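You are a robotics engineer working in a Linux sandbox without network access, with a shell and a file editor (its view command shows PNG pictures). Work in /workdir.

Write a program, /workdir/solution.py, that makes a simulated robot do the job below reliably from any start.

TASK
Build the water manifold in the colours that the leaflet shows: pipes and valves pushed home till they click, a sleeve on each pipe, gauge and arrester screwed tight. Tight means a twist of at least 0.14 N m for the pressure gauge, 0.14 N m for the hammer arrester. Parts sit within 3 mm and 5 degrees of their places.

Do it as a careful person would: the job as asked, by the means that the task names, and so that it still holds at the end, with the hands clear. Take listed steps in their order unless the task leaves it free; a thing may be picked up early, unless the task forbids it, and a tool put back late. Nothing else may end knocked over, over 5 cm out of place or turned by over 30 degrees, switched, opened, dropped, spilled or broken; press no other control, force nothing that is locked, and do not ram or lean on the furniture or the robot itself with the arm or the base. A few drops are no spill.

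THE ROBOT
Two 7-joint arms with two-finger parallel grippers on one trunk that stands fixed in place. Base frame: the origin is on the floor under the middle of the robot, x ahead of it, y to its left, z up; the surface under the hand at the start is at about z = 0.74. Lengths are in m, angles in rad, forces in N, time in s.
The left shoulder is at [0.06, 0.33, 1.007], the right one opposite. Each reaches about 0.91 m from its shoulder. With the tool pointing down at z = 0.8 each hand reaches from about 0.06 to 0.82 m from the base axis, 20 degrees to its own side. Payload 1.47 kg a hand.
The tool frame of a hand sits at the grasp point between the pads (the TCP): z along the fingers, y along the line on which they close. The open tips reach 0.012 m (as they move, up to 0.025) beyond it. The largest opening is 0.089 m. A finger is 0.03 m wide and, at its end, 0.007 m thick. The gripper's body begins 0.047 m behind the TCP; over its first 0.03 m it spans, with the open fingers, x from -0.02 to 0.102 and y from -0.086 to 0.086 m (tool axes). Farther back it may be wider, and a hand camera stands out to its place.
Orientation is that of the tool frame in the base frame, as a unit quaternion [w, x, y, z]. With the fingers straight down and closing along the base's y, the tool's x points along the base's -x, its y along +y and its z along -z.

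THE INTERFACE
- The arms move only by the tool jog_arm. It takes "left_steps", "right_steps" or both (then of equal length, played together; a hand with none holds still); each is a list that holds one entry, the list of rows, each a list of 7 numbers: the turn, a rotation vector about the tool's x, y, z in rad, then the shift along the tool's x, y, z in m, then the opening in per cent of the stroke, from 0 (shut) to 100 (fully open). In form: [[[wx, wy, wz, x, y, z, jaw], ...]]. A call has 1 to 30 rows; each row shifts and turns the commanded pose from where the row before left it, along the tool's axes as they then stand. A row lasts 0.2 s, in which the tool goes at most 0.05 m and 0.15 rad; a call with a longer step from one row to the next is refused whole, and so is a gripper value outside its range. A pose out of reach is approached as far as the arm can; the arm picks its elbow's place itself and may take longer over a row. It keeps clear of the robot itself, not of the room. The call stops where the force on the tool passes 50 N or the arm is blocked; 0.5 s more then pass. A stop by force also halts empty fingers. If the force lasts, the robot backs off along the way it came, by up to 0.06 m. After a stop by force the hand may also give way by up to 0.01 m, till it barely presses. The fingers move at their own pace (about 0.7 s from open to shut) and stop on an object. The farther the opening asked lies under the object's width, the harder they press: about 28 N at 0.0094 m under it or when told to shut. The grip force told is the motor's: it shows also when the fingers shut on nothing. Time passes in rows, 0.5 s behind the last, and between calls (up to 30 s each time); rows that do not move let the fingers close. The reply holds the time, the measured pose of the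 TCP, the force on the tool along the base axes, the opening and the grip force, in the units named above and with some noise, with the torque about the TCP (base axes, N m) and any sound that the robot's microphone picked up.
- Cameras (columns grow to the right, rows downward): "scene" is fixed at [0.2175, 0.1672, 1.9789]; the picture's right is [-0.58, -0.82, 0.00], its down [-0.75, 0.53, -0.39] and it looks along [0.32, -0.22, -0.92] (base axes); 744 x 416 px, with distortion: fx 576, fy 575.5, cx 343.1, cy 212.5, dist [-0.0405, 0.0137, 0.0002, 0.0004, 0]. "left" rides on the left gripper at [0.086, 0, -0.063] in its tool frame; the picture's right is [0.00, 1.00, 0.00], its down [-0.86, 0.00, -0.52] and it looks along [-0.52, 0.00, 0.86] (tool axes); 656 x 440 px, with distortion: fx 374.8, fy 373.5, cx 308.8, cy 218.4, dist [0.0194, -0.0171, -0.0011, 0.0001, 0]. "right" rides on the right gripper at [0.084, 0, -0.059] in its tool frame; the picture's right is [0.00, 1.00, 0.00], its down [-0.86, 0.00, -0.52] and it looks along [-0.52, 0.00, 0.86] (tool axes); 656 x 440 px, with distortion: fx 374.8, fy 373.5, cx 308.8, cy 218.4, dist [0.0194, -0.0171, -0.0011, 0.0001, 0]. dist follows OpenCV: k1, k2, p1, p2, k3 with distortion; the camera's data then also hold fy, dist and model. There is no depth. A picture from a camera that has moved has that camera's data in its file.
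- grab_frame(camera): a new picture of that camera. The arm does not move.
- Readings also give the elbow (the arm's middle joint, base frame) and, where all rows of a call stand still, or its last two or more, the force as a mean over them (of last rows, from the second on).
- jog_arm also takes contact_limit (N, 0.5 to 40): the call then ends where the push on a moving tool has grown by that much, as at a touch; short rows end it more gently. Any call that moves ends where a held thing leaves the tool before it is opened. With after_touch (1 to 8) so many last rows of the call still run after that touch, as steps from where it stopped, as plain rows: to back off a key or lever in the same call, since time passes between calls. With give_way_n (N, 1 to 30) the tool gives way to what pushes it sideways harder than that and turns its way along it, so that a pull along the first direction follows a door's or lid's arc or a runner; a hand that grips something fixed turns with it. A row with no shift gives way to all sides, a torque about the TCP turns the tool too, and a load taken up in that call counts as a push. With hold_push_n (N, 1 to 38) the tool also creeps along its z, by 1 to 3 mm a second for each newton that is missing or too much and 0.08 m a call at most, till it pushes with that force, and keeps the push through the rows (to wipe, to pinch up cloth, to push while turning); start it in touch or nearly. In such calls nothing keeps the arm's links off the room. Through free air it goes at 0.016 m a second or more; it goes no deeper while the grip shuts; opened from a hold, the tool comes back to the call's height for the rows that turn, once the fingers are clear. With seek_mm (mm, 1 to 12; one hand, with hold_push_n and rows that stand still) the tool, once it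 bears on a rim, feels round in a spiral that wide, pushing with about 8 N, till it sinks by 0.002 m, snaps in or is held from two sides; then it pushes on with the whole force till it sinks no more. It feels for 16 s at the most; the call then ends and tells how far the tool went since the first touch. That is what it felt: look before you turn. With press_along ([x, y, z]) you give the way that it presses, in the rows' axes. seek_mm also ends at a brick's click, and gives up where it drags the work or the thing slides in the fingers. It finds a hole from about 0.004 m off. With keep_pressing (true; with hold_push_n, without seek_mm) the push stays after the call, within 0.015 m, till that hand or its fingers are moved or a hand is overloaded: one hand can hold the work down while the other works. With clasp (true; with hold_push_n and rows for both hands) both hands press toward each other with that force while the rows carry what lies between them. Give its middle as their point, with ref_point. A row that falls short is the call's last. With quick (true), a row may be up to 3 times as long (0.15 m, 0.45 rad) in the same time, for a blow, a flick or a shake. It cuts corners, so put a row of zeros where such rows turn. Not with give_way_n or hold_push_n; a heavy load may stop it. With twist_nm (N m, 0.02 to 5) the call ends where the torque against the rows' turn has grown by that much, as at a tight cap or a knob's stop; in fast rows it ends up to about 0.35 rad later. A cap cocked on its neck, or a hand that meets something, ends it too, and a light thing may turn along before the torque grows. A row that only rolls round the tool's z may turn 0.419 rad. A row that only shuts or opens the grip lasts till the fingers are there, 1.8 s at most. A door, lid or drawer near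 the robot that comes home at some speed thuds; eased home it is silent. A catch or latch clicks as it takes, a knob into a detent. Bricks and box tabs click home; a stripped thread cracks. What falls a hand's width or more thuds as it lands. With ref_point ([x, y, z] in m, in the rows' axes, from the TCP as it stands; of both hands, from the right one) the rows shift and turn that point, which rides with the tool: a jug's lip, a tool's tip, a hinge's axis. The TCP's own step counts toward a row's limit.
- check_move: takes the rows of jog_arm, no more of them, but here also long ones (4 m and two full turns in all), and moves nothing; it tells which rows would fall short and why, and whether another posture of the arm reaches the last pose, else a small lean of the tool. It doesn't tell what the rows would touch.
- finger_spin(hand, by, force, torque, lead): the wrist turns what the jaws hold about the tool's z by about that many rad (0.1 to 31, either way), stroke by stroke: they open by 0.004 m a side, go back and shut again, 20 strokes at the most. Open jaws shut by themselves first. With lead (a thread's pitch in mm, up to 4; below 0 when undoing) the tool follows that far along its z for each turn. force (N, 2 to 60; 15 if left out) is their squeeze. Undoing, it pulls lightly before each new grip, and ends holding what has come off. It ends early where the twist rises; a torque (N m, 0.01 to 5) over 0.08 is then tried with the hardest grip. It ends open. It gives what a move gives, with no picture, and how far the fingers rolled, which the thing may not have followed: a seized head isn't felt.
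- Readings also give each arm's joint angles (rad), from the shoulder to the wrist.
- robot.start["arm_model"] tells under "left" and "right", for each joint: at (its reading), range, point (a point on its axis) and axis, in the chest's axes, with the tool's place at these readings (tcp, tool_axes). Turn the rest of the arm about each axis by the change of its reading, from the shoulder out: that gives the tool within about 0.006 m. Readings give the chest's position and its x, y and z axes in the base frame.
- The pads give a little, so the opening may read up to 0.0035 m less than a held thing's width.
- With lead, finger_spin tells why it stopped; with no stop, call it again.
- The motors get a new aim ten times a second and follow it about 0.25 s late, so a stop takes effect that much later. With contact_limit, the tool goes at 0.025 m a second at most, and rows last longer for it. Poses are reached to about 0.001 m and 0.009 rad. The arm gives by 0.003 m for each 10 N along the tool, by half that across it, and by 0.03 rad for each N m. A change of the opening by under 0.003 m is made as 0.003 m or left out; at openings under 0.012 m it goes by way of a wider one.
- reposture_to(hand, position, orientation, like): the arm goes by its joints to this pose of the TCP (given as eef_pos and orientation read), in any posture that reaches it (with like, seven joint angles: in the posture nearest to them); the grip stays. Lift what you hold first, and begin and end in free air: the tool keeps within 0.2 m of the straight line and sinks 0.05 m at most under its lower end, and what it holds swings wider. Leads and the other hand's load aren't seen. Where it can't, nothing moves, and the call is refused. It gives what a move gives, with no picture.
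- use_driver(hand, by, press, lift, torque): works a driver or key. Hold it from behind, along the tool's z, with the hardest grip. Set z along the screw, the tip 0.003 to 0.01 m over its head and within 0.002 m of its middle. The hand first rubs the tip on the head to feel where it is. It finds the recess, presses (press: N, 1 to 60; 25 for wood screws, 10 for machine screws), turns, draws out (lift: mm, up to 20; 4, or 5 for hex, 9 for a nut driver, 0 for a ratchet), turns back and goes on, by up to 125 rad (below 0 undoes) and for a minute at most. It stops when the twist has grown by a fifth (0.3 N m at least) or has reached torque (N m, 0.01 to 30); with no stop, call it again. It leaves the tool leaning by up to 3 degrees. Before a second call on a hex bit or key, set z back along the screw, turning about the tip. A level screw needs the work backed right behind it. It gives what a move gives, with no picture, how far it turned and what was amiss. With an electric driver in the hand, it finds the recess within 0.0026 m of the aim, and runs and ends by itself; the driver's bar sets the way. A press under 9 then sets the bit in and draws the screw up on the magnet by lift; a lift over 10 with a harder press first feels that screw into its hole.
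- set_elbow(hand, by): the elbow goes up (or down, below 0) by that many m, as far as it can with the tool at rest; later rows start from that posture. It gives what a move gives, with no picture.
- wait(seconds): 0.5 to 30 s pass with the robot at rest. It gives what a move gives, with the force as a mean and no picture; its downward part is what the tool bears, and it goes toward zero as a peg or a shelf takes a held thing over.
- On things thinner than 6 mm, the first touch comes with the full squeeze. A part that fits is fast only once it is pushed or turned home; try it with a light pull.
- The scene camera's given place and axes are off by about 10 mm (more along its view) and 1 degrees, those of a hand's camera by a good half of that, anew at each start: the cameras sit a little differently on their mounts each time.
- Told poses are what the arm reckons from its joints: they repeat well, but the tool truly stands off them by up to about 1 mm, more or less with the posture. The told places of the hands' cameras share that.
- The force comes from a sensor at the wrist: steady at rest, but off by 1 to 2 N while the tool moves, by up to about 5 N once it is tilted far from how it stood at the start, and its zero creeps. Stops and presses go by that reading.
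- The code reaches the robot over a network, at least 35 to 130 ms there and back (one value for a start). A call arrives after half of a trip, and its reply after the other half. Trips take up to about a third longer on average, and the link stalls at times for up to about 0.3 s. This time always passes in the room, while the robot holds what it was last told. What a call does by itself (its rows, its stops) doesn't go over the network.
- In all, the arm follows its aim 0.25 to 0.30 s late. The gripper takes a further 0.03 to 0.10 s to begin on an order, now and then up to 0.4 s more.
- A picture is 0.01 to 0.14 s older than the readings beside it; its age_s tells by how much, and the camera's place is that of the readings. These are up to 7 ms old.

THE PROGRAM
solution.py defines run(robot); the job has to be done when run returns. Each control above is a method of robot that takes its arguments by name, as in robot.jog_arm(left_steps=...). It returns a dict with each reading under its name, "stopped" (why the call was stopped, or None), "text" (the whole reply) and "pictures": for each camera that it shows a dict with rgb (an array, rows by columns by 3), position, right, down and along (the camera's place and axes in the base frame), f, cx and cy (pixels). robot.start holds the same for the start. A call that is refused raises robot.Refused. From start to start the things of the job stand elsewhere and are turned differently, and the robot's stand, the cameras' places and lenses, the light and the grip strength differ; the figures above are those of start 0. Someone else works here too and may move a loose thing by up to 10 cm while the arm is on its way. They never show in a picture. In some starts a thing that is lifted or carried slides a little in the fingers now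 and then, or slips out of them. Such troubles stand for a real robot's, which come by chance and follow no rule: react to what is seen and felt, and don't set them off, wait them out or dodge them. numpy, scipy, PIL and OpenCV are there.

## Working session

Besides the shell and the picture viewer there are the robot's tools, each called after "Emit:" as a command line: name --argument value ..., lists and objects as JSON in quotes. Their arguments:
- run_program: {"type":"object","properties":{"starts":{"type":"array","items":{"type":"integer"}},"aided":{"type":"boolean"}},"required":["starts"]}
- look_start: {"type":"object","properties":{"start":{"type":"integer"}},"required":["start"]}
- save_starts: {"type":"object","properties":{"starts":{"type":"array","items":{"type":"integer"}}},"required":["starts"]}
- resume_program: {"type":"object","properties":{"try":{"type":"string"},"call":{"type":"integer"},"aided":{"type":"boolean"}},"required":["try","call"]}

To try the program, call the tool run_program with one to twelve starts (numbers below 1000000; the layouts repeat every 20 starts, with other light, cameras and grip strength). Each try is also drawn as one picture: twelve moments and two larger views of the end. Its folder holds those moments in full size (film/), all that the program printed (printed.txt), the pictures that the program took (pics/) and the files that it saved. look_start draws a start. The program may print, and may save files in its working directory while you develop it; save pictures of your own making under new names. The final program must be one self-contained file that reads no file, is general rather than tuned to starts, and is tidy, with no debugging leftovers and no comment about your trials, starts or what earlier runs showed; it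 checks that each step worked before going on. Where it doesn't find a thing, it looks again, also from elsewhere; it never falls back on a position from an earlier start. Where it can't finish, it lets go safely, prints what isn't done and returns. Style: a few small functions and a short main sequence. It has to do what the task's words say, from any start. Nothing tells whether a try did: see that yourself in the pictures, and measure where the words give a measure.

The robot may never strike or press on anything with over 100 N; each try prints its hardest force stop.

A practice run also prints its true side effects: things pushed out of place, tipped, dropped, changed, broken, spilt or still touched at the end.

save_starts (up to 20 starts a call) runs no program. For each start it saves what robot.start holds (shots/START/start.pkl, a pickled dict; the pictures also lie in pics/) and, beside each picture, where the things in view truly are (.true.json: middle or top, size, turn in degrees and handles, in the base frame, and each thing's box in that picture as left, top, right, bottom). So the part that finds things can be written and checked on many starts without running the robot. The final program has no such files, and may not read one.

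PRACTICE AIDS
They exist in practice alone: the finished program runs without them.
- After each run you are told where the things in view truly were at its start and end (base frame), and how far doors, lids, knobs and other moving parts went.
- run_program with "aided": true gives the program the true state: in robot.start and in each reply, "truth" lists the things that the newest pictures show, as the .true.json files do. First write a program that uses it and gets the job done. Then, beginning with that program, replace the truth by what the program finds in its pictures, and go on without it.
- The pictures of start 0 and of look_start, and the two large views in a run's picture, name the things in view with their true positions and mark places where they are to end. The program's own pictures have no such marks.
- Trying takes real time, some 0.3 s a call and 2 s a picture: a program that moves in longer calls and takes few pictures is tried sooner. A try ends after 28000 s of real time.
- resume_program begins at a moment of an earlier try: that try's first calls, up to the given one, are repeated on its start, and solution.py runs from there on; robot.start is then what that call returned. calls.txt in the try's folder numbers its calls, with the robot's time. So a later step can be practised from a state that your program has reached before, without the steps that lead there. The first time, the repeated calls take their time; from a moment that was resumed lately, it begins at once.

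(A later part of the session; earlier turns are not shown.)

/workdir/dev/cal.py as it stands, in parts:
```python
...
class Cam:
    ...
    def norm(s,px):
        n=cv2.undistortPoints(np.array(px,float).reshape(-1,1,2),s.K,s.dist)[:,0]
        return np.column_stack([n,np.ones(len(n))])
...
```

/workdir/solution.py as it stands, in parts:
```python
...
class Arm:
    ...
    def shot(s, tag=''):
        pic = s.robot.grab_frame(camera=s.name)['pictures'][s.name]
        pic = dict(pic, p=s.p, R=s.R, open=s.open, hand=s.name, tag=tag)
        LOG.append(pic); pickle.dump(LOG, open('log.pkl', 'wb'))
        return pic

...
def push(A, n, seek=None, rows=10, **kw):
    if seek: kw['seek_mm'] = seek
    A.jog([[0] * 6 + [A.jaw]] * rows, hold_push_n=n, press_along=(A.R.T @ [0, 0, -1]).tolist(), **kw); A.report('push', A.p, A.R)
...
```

View /workdir/tmp/m.png

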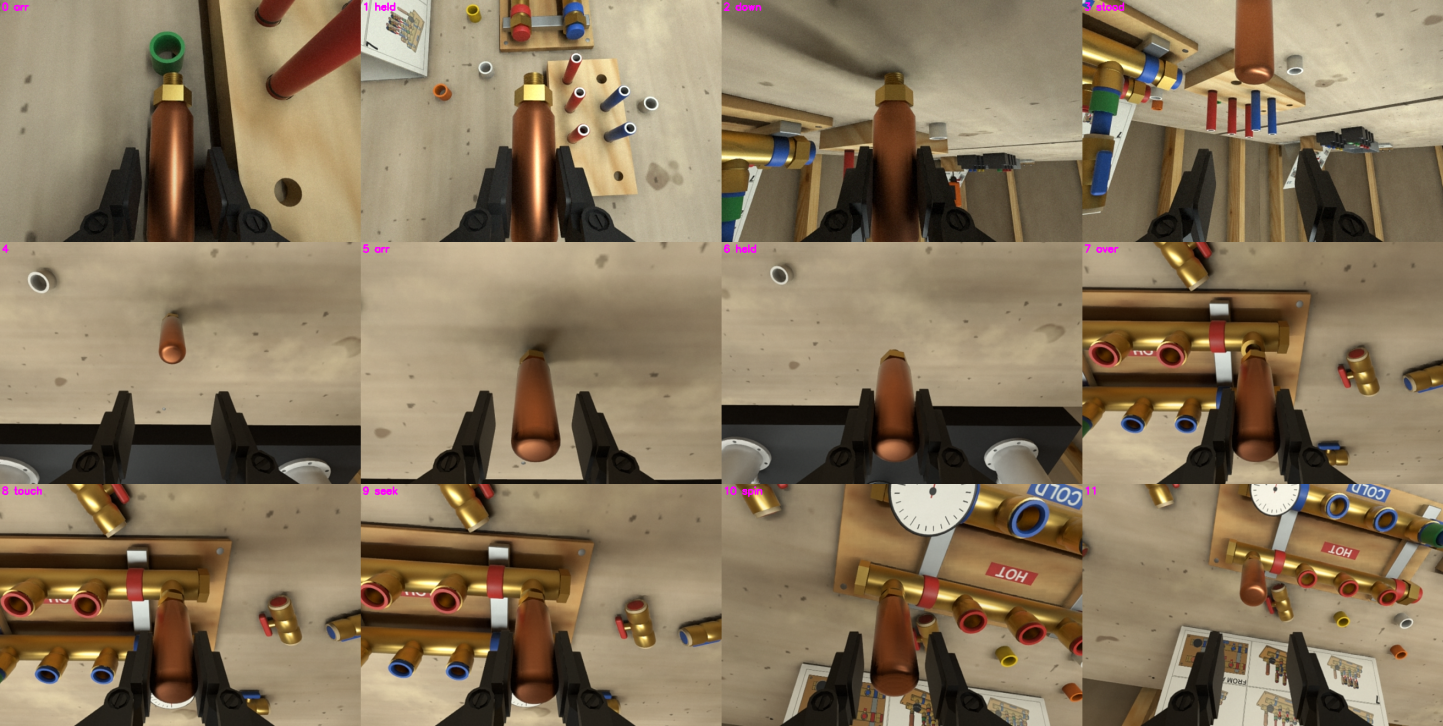

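```bash
cd /workdir; df -h /workdir /tmp | tail -2
mkdir -p src; cat > src/a_base.py <<'EOF'
"""Builds the water manifold shown on the leaflet.

The hand cameras are calibrated on the bench, and every thing is found by fitting its shape to
their pictures. Each part is then looked at again, taken, stood upright in a free spot where that
is needed, fitted and checked.
"""
import itertools
from functools import cached_property

import cv2
import numpy as np
from scipy.optimize import least_squares, linear_sum_assignment
from scipy.spatial.transform import Rotation

TABLE = 0.74
STROKE = 0.089
UP = np.array([0.0, 0.0, 1.0])
RAD = np.pi / 180


class Setback(Exception):
    """A step did not work out and has to be tried anew."""


# ---------------------------------------------------------------- geometry

def unit(v):
    v = np.asarray(v, float)
    return v / np.maximum(np.linalg.norm(v, axis=-1, keepdims=True), 1e-12)


def frame(place=(0, 0, 0), turn=(0, 0, 0)):
    """A pose as a 4 x 4 matrix, from its place and a rotation vector or matrix."""
    pose = np.eye(4)
    turn = np.asarray(turn, float)
    pose[:3, :3] = cv2.Rodrigues(turn)[0] if turn.ndim == 1 else turn
    pose[:3, 3] = place
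    return pose


def turn_of(matrix):
    return Rotation.from_matrix(matrix[..., :3, :3]).as_rotvec()


def carry(pose, points):
    """Points (N x 3) given in one or many poses, in the frame that holds those poses."""
    return points @ np.swapaxes(pose[..., :3, :3], -1, -2) + pose[..., None, :3, 3]


def raised(pose, height):
    return frame(height * UP) @ pose


def gap(a, b):
    return float(np.linalg.norm(a[:3, 3] - b[:3, 3]))


def heading(v):
    return float(np.arctan2(v[1], v[0]))


def leaning(yaw, lean, place=(0, 0, 0)):
    """The tool pointing down, its camera toward yaw, then swung up toward yaw by lean."""
    return frame(place, yaw * UP) @ frame(turn=(0, -lean, 0)) @ frame(turn=(np.pi, 0, 0))


def finger_reach(opening):
    """How far the finger tips stand beyond the TCP: they swing on links."""
    return np.sqrt(0.055 ** 2 - (opening / 2 - 0.009) ** 2) - 0.0304

EOF
cat > src/b_arm.py <<'EOF'

# ---------------------------------------------------------------- arms

class Chain:
    """The kinematics of one arm, for many postures at once."""
    EASY = np.array([0, 0, 0, 1.7, 0, 1.0, 0])
    PULL = np.array([0.0, 0.02, 0.3, 0.02, 0.08, 0.02, 0.05])

    def __init__(self, start, hand):
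        model = start["arm_model"][hand]
        chest = frame(start["chest position"], np.transpose(start["chest axes"]))
        self.at, self.range = np.array(model["at"]), np.array(model["range"])
        self.points = carry(chest, np.array(model["point"]))
        self.axes = unit(np.array(model["axis"]) @ chest[:3, :3].T)
        self.tool = chest @ frame(model["tcp"], turn_of(np.transpose(model["tool_axes"])))
        self.cross = [np.cross(np.eye(3), axis) for axis in self.axes]
        self.sense = np.sign(self.axes[0, 2])

    def forward(self, joints):
        """The tool's poses, and a point on and the direction of every joint's axis."""
        link = np.tile(np.eye(4), (len(joints), 1, 1))
        points, axes = [], []
        for j, cross in enumerate(self.cross):
            points.append(link[:, :3, :3] @ self.points[j] + link[:, :3, 3])
            axes.append(link[:, :3, :3] @ self.axes[j])
            angle = (joints[:, j] - self.at[j])[:, None, None]
            link[:, :3, :3] = link[:, :3, :3] @ (np.eye(3) + np.sin(angle) * cross
                                                 + (1 - np.cos(angle)) * cross @ cross)
            link[:, :3, 3] = points[-1] - link[:, :3, :3] @ self.points[j]
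        return link @ self.tool, np.stack(points, 1), np.stack(axes, 1)

    def follow(self, poses, joints, rounds=20, ease=0):
        """The postures near `joints` that reach the poses, and which of them do."""
        for k in range(rounds):
            tool, points, axes = self.forward(joints)
            miss = np.hstack([poses[:, :3, 3] - tool[:, :3, 3],
                              0.25 * turn_of(poses[:, :3, :3] @ tool[:, :3, :3].transpose(0, 2, 1))])
            rates = np.concatenate([np.cross(axes, tool[:, None, :3, 3] - points), 0.25 * axes], 2)
            jacobian = rates.transpose(0, 2, 1)
            inverse = rates @ np.linalg.inv(jacobian @ rates + (2e-3 if k < rounds - 10 else 1e-4) * np.eye(6))
            drift = (k < ease) * 2 * self.PULL * (self.EASY - joints)
            step = drift + (inverse @ (miss[..., None] - jacobian @ drift[..., None]))[..., 0]
            step /= np.maximum(1, np.abs(step).max(1, keepdims=True) / 0.4)
            joints = np.clip(joints + step, self.range[:, 0] + 0.12, self.range[:, 1] - 0.12)
        return joints, np.linalg.norm(miss, axis=1) < 4e-4

    def solve(self, poses):
        """An elbow-up posture for each pose and its strain, which is infinite out of reach."""
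        away = poses[:, :3, 3] - 0.2 * poses[:, :3, 2] - self.points[0]
        bearing = np.arctan2(away[:, 1], away[:, 0])
        roll = bearing - np.arctan2(-poses[:, 0, 1], poses[:, 1, 1]) - np.pi
        guess = np.tile(self.EASY, (len(poses), 1))
        guess[:, 0] = self.sense * bearing
        guess[:, 6] = self.sense * ((roll + np.pi) % (2 * np.pi) - np.pi)
        joints, reached = self.follow(poses, guess, rounds=40, ease=25)
        return joints, np.where(reached, self.strain(joints), np.inf)

    def strain(self, joints):
        room = np.minimum(joints - self.range[:, 0], self.range[:, 1] - joints)
        return (((joints - self.EASY) ** 2 * self.PULL).sum(1) + 6 * (np.maximum(0, 0.6 - room) ** 2).sum(1)
                + 3 * np.maximum(0, 0.9 - joints[:, 3]) ** 2 + 3 * np.maximum(0, 0.4 - np.abs(joints[:, 5])) ** 2)


class Arm:
    """One arm with its hand and camera. It keeps the pose that was last commanded."""

    def __init__(self, robot, hand):
        self.robot, self.hand = robot, hand
        self.side = 1 if hand == "left" else -1
        self.chain = Chain(robot.start, hand)
        self.mount_error = np.zeros(6)
        self.bench_colour = None
        self.held = None
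        self.read(robot.start)
        self.aim, self.jaw = self.pose, self.opening

    def read(self, reply):
        w, x, y, z = reply[self.hand + "_orientation"]
        self.pose = frame(reply[self.hand + "_eef_pos"], Rotation.from_quat([x, y, z, w]).as_matrix())
        self.joints = np.array(reply[self.hand + "_joint angles"])
        self.force = np.array(reply[self.hand + "_wrist_force"])
        self.opening = reply[self.hand + "_opening"]
        self.text, self.stopped = reply["text"], reply["stopped"]

    def jog(self, steps, **options):
        jaw = float(np.clip(100 * self.jaw / STROKE, 0, 100))
        rows = [[*map(float, step), jaw] for step in steps]
        self.read(self.robot.jog_arm(**{self.hand + "_steps": [rows]}, **options))

    def move(self, goal, step=0.04, settle=0, **options):
        """Goes straight to the goal; tells whether it got there without a stop."""
        turn = turn_of(np.linalg.inv(self.aim) @ goal)
        count = int(max(1, np.ceil(gap(self.aim, goal) / step), np.ceil(np.linalg.norm(turn) / 0.12)))
        shift = self.aim[:3, :3].T @ (goal[:3, 3] - self.aim[:3, 3]) / count
        steps = [[*turn / count, *shift @ frame(turn=turn * k / count)[:3, :3]] for k in range(count)]
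        steps += [np.zeros(6)] * settle
        for k in range(0, len(steps), 30):
            self.jog(steps[k:k + 30], **options)
            if self.stopped:
                break
        arrived = not self.stopped and gap(self.pose, goal) < 0.004
        self.aim = goal if arrived else self.pose
        return arrived

    def repose(self, joints):
        """Goes to a posture by a straight line in joint space."""
        goal = self.chain.forward(joints[None])[0][0]
        x, y, z, w = Rotation.from_matrix(goal[:3, :3]).as_quat().tolist()
        self.read(self.robot.reposture_to(hand=self.hand, position=goal[:3, 3].tolist(),
                                          orientation=[w, x, y, z], like=joints.tolist()))
        self.aim = self.pose if self.stopped else goal

    def set_jaw(self, opening):
        self.jaw = opening
        self.jog([np.zeros(6)])

    def look(self):
        self.jog([np.zeros(6)])
        return Picture(self.robot.grab_frame(camera=self.hand)["pictures"][self.hand], self)

EOF
cat > dev/build.py <<'EOF'
import sys,glob
src=''.join(open(f).read() for f in sorted(glob.glob('/workdir/src/*.py')))
for t in sys.argv[1:]: src+='\n'+open(f'/workdir/dev/{t}.py').read()
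open('/workdir/solution.py','w').write(src)
EOF
cat > dev/t_survey.py <<'EOF'
import pickle
LOG = []
class Picture:
    def __init__(self, shot, arm):
        LOG.append(dict(shot, rgb=None, png=cv2.imencode('.png', shot['rgb'])[1].tobytes(), pose=arm.pose, opening=arm.opening, hand=arm.hand))
def view_pose(target, yaw, lean, distance):
    pose = leaning(yaw, lean)
    pose[:3, 3] = np.array(target) - pose[:3, :3] @ (np.array([.086, 0, -.063]) + distance * unit([-.39, 0, .92]))
    return pose
SURVEY = [(.45, .38, 0, 25, .42), (.76, .38, 0, 38, .42), (.74, .10, -25, 45, .42), (.48, .08, -70, 31, .40), (.52, .22, 40, 3, .40), (.66, .28, 20, 60, .42)]
def run(robot):
    arms = [Arm(robot, h) for h in ('left', 'right')]
    def to(a, pose):
        q, s = a.chain.solve(pose[None]); print(a.hand, np.round(q[0], 2), np.round(s, 2))
        try: a.repose(q[0])
        except robot.Refused as e: print('REFUSED', e)
        if np.abs(a.joints - q[0]).max() > .05 or a.stopped: print('DIFF', a.joints, a.stopped)
    park = lambda a: leaning(0, .3, (.36, .42 * a.side, 1.08))
    for a in arms: to(a, park(a))
    for a in arms:
        for x, y, yaw, lean, d in SURVEY:
            to(a, view_pose((x, y * a.side, TABLE), yaw * a.side * RAD, lean * RAD, d)); a.look()
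        if a.hand == 'right':
            to(a, leaning(12 * RAD, 62 * RAD, (.68, -.07, .93))); a.look()
        to(a, park(a))
    pickle.dump(LOG, open('log.pkl', 'wb'))
EOF
python3 dev/build.py t_survey; cat > tmp/t.py <<'EOF'
import sys,time; sys.path.insert(0,'.')
from solution import *
np.set_printoptions(precision=2,suppress=True,linewidth=160)
d=pickle.load(open('shots/0/start.pkl','rb'))
for h,s in(('left',1),('right',-1)):
    c=Chain(d,h)
    P=np.array([view_pose((x,y*s,TABLE),yaw*s*RAD,l*RAD,dd) for x,y,yaw,l,dd in SURVEY]+[leaning(0,.3,(.36,.42*s,1.08))]+[leaning(y,0,(.5,.2*s,.8)) for y in (-2.5,-1,1,2.5)])
    q,st=c.solve(P); print(np.c_[q,st,P[:,:3,3]])
P=np.array([leaning(y,t,(.6,-.2,.8)) for y in np.arange(24)*15*RAD for t in np.arange(-40,61,10)*RAD]);t=time.time();q,st=c.solve(P);print(time.time()-t,len(P)); print(st.reshape(24,-1))
EOF
python3 tmp/t.py
```

```text
/dev/vda        252G  1.6G   80G   2% /
/dev/vda        252G  1.6G   80G   2% /
[[-0.14 -0.89 -0.05  2.61  0.05  0.99 -0.2   0.05  0.38  0.38  1.07]
 [-0.07 -0.11 -0.02  2.23  0.16  0.37 -0.22  0.02  0.62  0.38  1.04]
 [ 0.46 -0.16 -0.13  2.4   0.48  0.14 -0.56  0.27  0.58  0.17  1.02]
 [ 0.37 -0.44 -0.16  2.39  0.48  0.94 -1.25  0.12  0.45  0.17  1.04]
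 [ 0.17  0.06 -0.01  1.74 -0.04  1.3   0.88  0.04  0.56  0.25  1.05]
 [ 0.52 -0.51  0.15  2.78 -1.41  0.77  2.07  0.71  0.43  0.2   0.97]
 [-0.27 -0.82 -0.06  2.47  0.05  1.2  -0.33  0.03  0.36  0.42  1.08]
 [ 0.18  0.24  0.1   2.28 -0.04  0.62 -2.18  0.25  0.5   0.2   0.8 ]
 [ 0.25  0.24  0.03  2.28 -0.01  0.62 -0.7   0.04  0.5   0.2   0.8 ]
 [ 0.35  0.24 -0.06  2.28  0.02  0.62  1.27  0.09  0.5   0.2   0.8 ]
 [ 0.42  0.24 -0.13  2.28  0.05  0.62  2.75  0.91  0.5   0.2   0.8 ]]
[[-0.14 -0.89 -0.05  2.61  0.05  0.99 -0.2   0.05  0.38 -0.38  1.07]
 [-0.07 -0.11 -0.02  2.23  0.16  0.37 -0.22  0.02  0.62 -0.38  1.04]
 [ 0.46 -0.16 -0.13  2.4   0.48  0.14 -0.57  0.27  0.58 -0.17  1.02]
 [ 0.37 -0.44 -0.16  2.39  0.48  0.94 -1.25  0.12  0.45 -0.17  1.04]
 [ 0.17  0.07 -0.01  1.74 -0.04  1.3   0.87  0.04  0.56 -0.25  1.05]
 [ 0.52 -0.51  0.15  2.78 -1.41  0.77  2.07  0.71  0.43 -0.2   0.97]
 [-0.27 -0.81 -0.06  2.47  0.05  1.2  -0.33  0.03  0.36 -0.42  1.08]
 [ 0.42  0.24 -0.13  2.28  0.05  0.62  2.75  0.91  0.5  -0.2   0.8 ]
 [ 0.35  0.24 -0.06  2.28  0.02  0.62  1.27  0.09  0.5  -0.2   0.8 ]
 [ 0.25  0.24  0.03  2.28 -0.01  0.62 -0.7   0.04  0.5  -0.2   0.8 ]
 [ 0.18  0.24  0.1   2.28 -0.04  0.62 -2.18  0.25  0.5  -0.2   0.8 ]]
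0.10576462745666504 264
[[ inf 0.04 0.02 0.01 0.01 0.02 0.14 0.41 0.09 0.09 0.12]
 [ inf 0.04 0.02 0.01 0.01 0.01 0.15 0.28 0.06 0.08 0.1 ]
 [ inf 0.04 0.02 0.01 0.01 0.02 0.13 0.46 0.11 0.1  0.12]
 [0.09 0.04 0.02 0.02 0.02 0.04 0.1  0.4  0.48 0.63 1.03]
 [0.06 0.04 0.03 0.03 0.04 0.06 0.12 0.24 0.38 0.49 0.66]
 [0.06 0.05 0.05 0.05 0.06 0.09 0.15 0.24 0.33 0.41 0.48]
 [0.07 0.07 0.07 0.07 0.09 0.13 0.18 0.24 0.3  0.36 0.4 ]
 [0.09 0.09 0.09 0.1  0.13 0.17 0.21 0.26 0.3  0.34 0.37]
 [0.12 0.12 0.12 0.14 0.17 0.21 0.25 0.28 0.31 0.34 0.36]
 [0.16 0.15 0.16 0.19 0.22 0.26 0.29 0.32 0.34 0.36 0.42]
 [0.22 0.2  0.21 0.24 0.28 0.31 0.35 0.4  0.43 0.81  inf]
 [0.33 0.33 0.28 0.31 0.41 0.59 0.73 0.81 0.89  inf  inf]
 [0.55 0.66 0.41 0.77 1.2  1.44 1.59 1.68  inf  inf  inf]
 [0.77 0.75 1.1   inf  inf  inf  inf  inf  inf  inf  inf]
 [0.54 0.58 0.38 0.59 0.98 1.23 1.38 1.47  inf  inf  inf]
 [0.3  0.29 0.26 0.3  0.35 0.49 0.62 0.7  0.73  inf  inf]
 [0.21 0.19 0.2  0.23 0.27 0.3  0.33 0.36 0.39 0.51  inf]
 [0.15 0.15 0.15 0.18 0.21 0.25 0.28 0.31 0.33 0.35 0.37]
 [0.12 0.11 0.12 0.13 0.16 0.2  0.24 0.28 0.31 0.33 0.36]
 [0.09 0.08 0.09 0.1  0.12 0.16 0.21 0.26 0.3  0.34 0.37]
 [0.07 0.06 0.06 0.07 0.09 0.12 0.18 0.24 0.31 0.37 0.41]
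 [0.06 0.05 0.04 0.05 0.06 0.09 0.15 0.24 0.34 0.42 0.5 ]
 [0.06 0.04 0.03 0.03 0.03 0.06 0.11 0.24 0.39 0.52 0.72]
 [0.14 0.04 0.02 0.02 0.02 0.03 0.11 0.5  0.52 0.67 1.13]]
```

```bash
cd /workdir && ls && cat src/a_base.py src/b_arm.py
```

```text
dev
pics
runs
shots
solution.py
src
start0
tmp
"""Builds the water manifold shown on the leaflet.

The hand cameras are calibrated on the bench, and every thing is found by fitting its shape to
their pictures. Each part is then looked at again, taken, stood upright in a free spot where that
is needed, fitted and checked.
"""
import itertools
from functools import cached_property

import cv2
import numpy as np
from scipy.optimize import least_squares, linear_sum_assignment
from scipy.spatial.transform import Rotation

TABLE = 0.74
STROKE = 0.089
UP = np.array([0.0, 0.0, 1.0])
RAD = np.pi / 180


class Setback(Exception):
    """A step did not work out and has to be tried anew."""


# ---------------------------------------------------------------- geometry

def unit(v):
    v = np.asarray(v, float)
    return v / np.maximum(np.linalg.norm(v, axis=-1, keepdims=True), 1e-12)


def frame(place=(0, 0, 0), turn=(0, 0, 0)):
    """A pose as a 4 x 4 matrix, from its place and a rotation vector or matrix."""
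    pose = np.eye(4)
    turn = np.asarray(turn, float)
    pose[:3, :3] = cv2.Rodrigues(turn)[0] if turn.ndim == 1 else turn
    pose[:3, 3] = place
    return pose


def turn_of(matrix):
    return Rotation.from_matrix(matrix[..., :3, :3]).as_rotvec()


def carry(pose, points):
    """Points (N x 3) given in one or many poses, in the frame that holds those poses."""
    return points @ np.swapaxes(pose[..., :3, :3], -1, -2) + pose[..., None, :3, 3]


def raised(pose, height):
    return frame(height * UP) @ pose


def gap(a, b):
    return float(np.linalg.norm(a[:3, 3] - b[:3, 3]))


def heading(v):
    return float(np.arctan2(v[1], v[0]))


def leaning(yaw, lean, place=(0, 0, 0)):
    """The tool pointing down, its camera toward yaw, then swung up toward yaw by lean."""
    return frame(place, yaw * UP) @ frame(turn=(0, -lean, 0)) @ frame(turn=(np.pi, 0, 0))


def finger_reach(opening):
    """How far the finger tips stand beyond the TCP: they swing on links."""
    return np.sqrt(0.055 ** 2 - (opening / 2 - 0.009) ** 2) - 0.0304


# ---------------------------------------------------------------- arms

class Chain:
    """The kinematics of one arm, for many postures at once."""
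    EASY = np.array([0, 0, 0, 1.7, 0, 1.0, 0])
    PULL = np.array([0.0, 0.02, 0.3, 0.02, 0.08, 0.02, 0.05])

    def __init__(self, start, hand):
        model = start["arm_model"][hand]
        chest = frame(start["chest position"], np.transpose(start["chest axes"]))
        self.at, self.range = np.array(model["at"]), np.array(model["range"])
        self.points = carry(chest, np.array(model["point"]))
        self.axes = unit(np.array(model["axis"]) @ chest[:3, :3].T)
        self.tool = chest @ frame(model["tcp"], turn_of(np.transpose(model["tool_axes"])))
        self.cross = [np.cross(np.eye(3), axis) for axis in self.axes]
        self.sense = np.sign(self.axes[0, 2])

    def forward(self, joints):
        """The tool's poses, and a point on and the direction of every joint's axis."""
        link = np.tile(np.eye(4), (len(joints), 1, 1))
        points, axes = [], []
        for j, cross in enumerate(self.cross):
            points.append(link[:, :3, :3] @ self.points[j] + link[:, :3, 3])
            axes.append(link[:, :3, :3] @ self.axes[j])
            angle = (joints[:, j] - self.at[j])[:, None, None]
            link[:, :3, :3] = link[:, :3, :3] @ (np.eye(3) + np.sin(angle) * cross
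                                                 + (1 - np.cos(angle)) * cross @ cross)
            link[:, :3, 3] = points[-1] - link[:, :3, :3] @ self.points[j]
        return link @ self.tool, np.stack(points, 1), np.stack(axes, 1)

    def follow(self, poses, joints, rounds=20, ease=0):
        """The postures near `joints` that reach the poses, and which of them do."""
        for k in range(rounds):
            tool, points, axes = self.forward(joints)
            miss = np.hstack([poses[:, :3, 3] - tool[:, :3, 3],
                              0.25 * turn_of(poses[:, :3, :3] @ tool[:, :3, :3].transpose(0, 2, 1))])
            rates = np.concatenate([np.cross(axes, tool[:, None, :3, 3] - points), 0.25 * axes], 2)
            jacobian = rates.transpose(0, 2, 1)
            inverse = rates @ np.linalg.inv(jacobian @ rates + (2e-3 if k < rounds - 10 else 1e-4) * np.eye(6))
            drift = (k < ease) * 2 * self.PULL * (self.EASY - joints)
            step = drift + (inverse @ (miss[..., None] - jacobian @ drift[..., None]))[..., 0]
            step /= np.maximum(1, np.abs(step).max(1, keepdims=True) / 0.4)
            joints = np.clip(joints + step, self.range[:, 0] + 0.12, self.range[:, 1] - 0.12)
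        return joints, np.linalg.norm(miss, axis=1) < 4e-4

    def solve(self, poses):
        """An elbow-up posture for each pose and its strain, which is infinite out of reach."""
        away = poses[:, :3, 3] - 0.2 * poses[:, :3, 2] - self.points[0]
        bearing = np.arctan2(away[:, 1], away[:, 0])
        roll = bearing - np.arctan2(-poses[:, 0, 1], poses[:, 1, 1]) - np.pi
        guess = np.tile(self.EASY, (len(poses), 1))
        guess[:, 0] = self.sense * bearing
        guess[:, 6] = self.sense * ((roll + np.pi) % (2 * np.pi) - np.pi)
        joints, reached = self.follow(poses, guess, rounds=40, ease=25)
        return joints, np.where(reached, self.strain(joints), np.inf)

    def strain(self, joints):
        room = np.minimum(joints - self.range[:, 0], self.range[:, 1] - joints)
        return (((joints - self.EASY) ** 2 * self.PULL).sum(1) + 6 * (np.maximum(0, 0.6 - room) ** 2).sum(1)
                + 3 * np.maximum(0, 0.9 - joints[:, 3]) ** 2 + 3 * np.maximum(0, 0.4 - np.abs(joints[:, 5])) ** 2)


class Arm:
    """One arm with its hand and camera. It keeps the pose that was last commanded."""

    def __init__(self, robot, hand):
        self.robot, self.hand = robot, hand
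        self.side = 1 if hand == "left" else -1
        self.chain = Chain(robot.start, hand)
        self.mount_error = np.zeros(6)
        self.bench_colour = None
        self.held = None
        self.read(robot.start)
        self.aim, self.jaw = self.pose, self.opening

    def read(self, reply):
        w, x, y, z = reply[self.hand + "_orientation"]
        self.pose = frame(reply[self.hand + "_eef_pos"], Rotation.from_quat([x, y, z, w]).as_matrix())
        self.joints = np.array(reply[self.hand + "_joint angles"])
        self.force = np.array(reply[self.hand + "_wrist_force"])
        self.opening = reply[self.hand + "_opening"]
        self.text, self.stopped = reply["text"], reply["stopped"]

    def jog(self, steps, **options):
        jaw = float(np.clip(100 * self.jaw / STROKE, 0, 100))
        rows = [[*map(float, step), jaw] for step in steps]
        self.read(self.robot.jog_arm(**{self.hand + "_steps": [rows]}, **options))

    def move(self, goal, step=0.04, settle=0, **options):
        """Goes straight to the goal; tells whether it got there without a stop."""
        turn = turn_of(np.linalg.inv(self.aim) @ goal)
        count = int(max(1, np.ceil(gap(self.aim, goal) / step), np.ceil(np.linalg.norm(turn) / 0.12)))
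        shift = self.aim[:3, :3].T @ (goal[:3, 3] - self.aim[:3, 3]) / count
        steps = [[*turn / count, *shift @ frame(turn=turn * k / count)[:3, :3]] for k in range(count)]
        steps += [np.zeros(6)] * settle
        for k in range(0, len(steps), 30):
            self.jog(steps[k:k + 30], **options)
            if self.stopped:
                break
        arrived = not self.stopped and gap(self.pose, goal) < 0.004
        self.aim = goal if arrived else self.pose
        return arrived

    def repose(self, joints):
        """Goes to a posture by a straight line in joint space."""
        goal = self.chain.forward(joints[None])[0][0]
        x, y, z, w = Rotation.from_matrix(goal[:3, :3]).as_quat().tolist()
        self.read(self.robot.reposture_to(hand=self.hand, position=goal[:3, 3].tolist(),
                                          orientation=[w, x, y, z], like=joints.tolist()))
        self.aim = self.pose if self.stopped else goal

    def set_jaw(self, opening):
        self.jaw = opening
        self.jog([np.zeros(6)])

    def look(self):
        self.jog([np.zeros(6)])
        return Picture(self.robot.grab_frame(camera=self.hand)["pictures"][self.hand], self)
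```

```bash
cd /workdir && cat dev/t_survey.py dev/build.py dev/cal.py dev/mont.py; ls dev runs tmp; df -h . | tail -1
```

```text
import pickle
LOG = []
class Picture:
    def __init__(self, shot, arm):
        LOG.append(dict(shot, rgb=None, png=cv2.imencode('.png', shot['rgb'])[1].tobytes(), pose=arm.pose, opening=arm.opening, hand=arm.hand))
def view_pose(target, yaw, lean, distance):
    pose = leaning(yaw, lean)
    pose[:3, 3] = np.array(target) - pose[:3, :3] @ (np.array([.086, 0, -.063]) + distance * unit([-.39, 0, .92]))
    return pose
SURVEY = [(.45, .38, 0, 25, .42), (.76, .38, 0, 38, .42), (.74, .10, -25, 45, .42), (.48, .08, -70, 31, .40), (.52, .22, 40, 3, .40), (.66, .28, 20, 60, .42)]
def run(robot):
    arms = [Arm(robot, h) for h in ('left', 'right')]
    def to(a, pose):
        q, s = a.chain.solve(pose[None]); print(a.hand, np.round(q[0], 2), np.round(s, 2))
        try: a.repose(q[0])
        except robot.Refused as e: print('REFUSED', e)
        if np.abs(a.joints - q[0]).max() > .05 or a.stopped: print('DIFF', a.joints, a.stopped)
    park = lambda a: leaning(0, .3, (.36, .42 * a.side, 1.08))
    for a in arms: to(a, park(a))
    for a in arms:
        for x, y, yaw, lean, d in SURVEY:
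            to(a, view_pose((x, y * a.side, TABLE), yaw * a.side * RAD, lean * RAD, d)); a.look()
        if a.hand == 'right':
            to(a, leaning(12 * RAD, 62 * RAD, (.68, -.07, .93))); a.look()
        to(a, park(a))
    pickle.dump(LOG, open('log.pkl', 'wb'))
import sys,glob
src=''.join(open(f).read() for f in sorted(glob.glob('/workdir/src/*.py')))
for t in sys.argv[1:]: src+='\n'+open(f'/workdir/dev/{t}.py').read()
open('/workdir/solution.py','w').write(src)
from kin import *
from scipy.optimize import least_squares
import itertools
class Cam:
    def __init__(s,pic,fix=np.zeros(6)):
        s.pic=pic; s.rgb=pic['rgb']
        s.K=np.array([[pic['f'],0,pic['cx']],[0,pic['fy'],pic['cy']],[0,0,1]]); s.dist=np.array(pic['dist'],float)
        s.R0=Rot.from_matrix(np.column_stack([pic['right'],pic['down'],pic['along']])).as_matrix(); s.o0=np.array(pic['position'])
        s.set(fix)
    def set(s,fix):
        s.R=s.R0@turn(fix[3:6]); s.o=s.o0+s.R0@fix[:3]; return s
    def norm(s,px):
        n=cv2.undistortPoints(np.array(px,float).reshape(-1,1,2),s.K,s.dist)[:,0]
        return np.column_stack([n,np.ones(len(n))])
    def rays(s,px): return s.norm(px)@s.R.T
    def plane(s,px,z):
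        d=s.rays(px); return s.o+d*((z-s.o[2])/d[:,2])[:,None]
    def px(s,P):
        c=(np.asarray(P,float)-s.o)@s.R; n=c[...,:2]/c[...,2:]
        x,y=n[...,0],n[...,1]; r2=x*x+y*y; k=s.dist; g=1+k[0]*r2+k[1]*r2*r2
        return np.stack([(x*g+2*k[2]*x*y+k[3]*(r2+2*x*x))*s.K[0,0]+s.K[0,2],(y*g+k[2]*(r2+2*y*y)+2*k[3]*x*y)*s.K[1,1]+s.K[1,2]],-1)
def tri(cams,pxs):
    A=np.zeros((3,3));b=np.zeros(3)
    for c,p in zip(cams,pxs):
        d=unit(c.rays([p])[0]);M=np.eye(3)-np.outer(d,d);A+=M;b+=M@c.o
    return np.linalg.solve(A,b)
def calibrate(pics,verbose=True):
    cams=[Cam(p) for p in pics]; F=[]
    sift=cv2.SIFT_create(contrastThreshold=.012,enable_precise_upscale=True)
    for c in cams:
        g=cv2.cvtColor(c.rgb,cv2.COLOR_RGB2GRAY)
        mask=(cv2.GaussianBlur(g,(0,0),3)>45).astype(np.uint8); mask=cv2.erode(mask,np.ones((9,9)))
        k,d=sift.detectAndCompute(g,mask); px=np.array([a.pt for a in k])
        F.append((c.norm(px),d,c.plane(px,.745)))
    I,J,A,B=[],[],[],[]
    for i,j in itertools.combinations(range(len(cams)),2):
        m=cv2.BFMatcher().knnMatch(F[i][1],F[j][1],k=2)
        m=np.array([(a.queryIdx,a.trainIdx) for a,b in m if a.distance<.8*b.distance]).reshape(-1,2)
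        m=m[np.linalg.norm(F[i][2][m[:,0]]-F[j][2][m[:,1]],axis=1)<.03]
        I+=[i]*len(m);J+=[j]*len(m);A.append(F[i][0][m[:,0]]);B.append(F[j][0][m[:,1]])
    A,B=unit(np.vstack(A)),unit(np.vstack(B))
    def geo(x):
        R=np.array([c.set(x).R for c in cams]);o=np.array([c.o for c in cams])
        a=np.einsum('nij,nj->ni',R[I],A);b=np.einsum('nij,nj->ni',R[J],B);t=o[J]-o[I]
        n=np.cross(a,b); s=(np.cross(t,b)*n).sum(1)/(n*n).sum(1)
        return (unit(n)*t).sum(1),o[I]+a*s[:,None],np.linalg.norm(n,axis=1)
    x=np.zeros(6)
    for s in (3,1,.4): x=least_squares(lambda x:geo(x)[0]*1000,x,loss='cauchy',f_scale=s,x_scale=.01).x
    r,P,w=geo(x);r=abs(r)*1000;ok=(r<.7)&(w>.3)
    h,e=np.histogram(P[ok,2],np.arange(.72,.77,.001))
    if verbose: print('fix mm',x[:3]*1000,'deg',np.degrees(x[3:6]),'n',len(r),'inl',(r<1).sum(),'med %.2f'%np.median(r[r<3]),'z',e[np.argsort(-h)[:4]]+.0005)
    return x[:6]
if __name__=='__main__':
    L=pickle.load(open('runs/004_start0/log.pkl','rb'))
    for idx in (range(14),range(6),[0,1,2,3],[2,3,4,5],[10,11,12,13],range(17,24),range(17,23),[17,18,19,20]):
        print(list(idx)); calibrate([L[i] for i in idx])
import sys,pickle,cv2,numpy as np
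def mont(ims,cols,path,scale=1):
    H=max(i.shape[0] for i in ims);W=max(i.shape[1] for i in ims)
    ims=[cv2.copyMakeBorder(np.ascontiguousarray(i),0,H-i.shape[0],0,W-i.shape[1],0) for i in ims]
    while len(ims)%cols: ims.append(np.zeros_like(ims[0]))
    m=np.vstack([np.hstack(ims[i:i+cols]) for i in range(0,len(ims),cols)])
    if scale!=1: m=cv2.resize(m,None,fx=scale,fy=scale,interpolation=cv2.INTER_AREA if scale<1 else cv2.INTER_CUBIC)
    cv2.imwrite(path,m[...,::-1])
if __name__=='__main__':
    L=pickle.load(open(sys.argv[1],'rb')); idx=eval(sys.argv[2]); cols=int(sys.argv[3]); sc=float(sys.argv[4]) if len(sys.argv)>4 else 1
    ims=[]
    for i in idx:
        im=L[i]['rgb'].copy(); cv2.putText(im,f"{i} {L[i].get('tag','')}",(3,18),0,.6,(255,0,255),2); ims.append(im)
    mont(ims,cols,'tmp/m.png',sc)
dev:
arm.py
base.py
build.py
cal.py
kin.py
model0.py
mont.py
orth.py
t_survey.py

runs:
002_start1
003_start0
004_start0
005_start0
006_start0
007_start0
008_start0

tmp:
a.png
fx4.pkl
l005.png
l007.png
l009.png
m.png
m1.png
sc0.png
sc1.png
sc2.png
sc3.png
sc4.png
t.py
/dev/vda        252G  1.6G   80G   2% /
```

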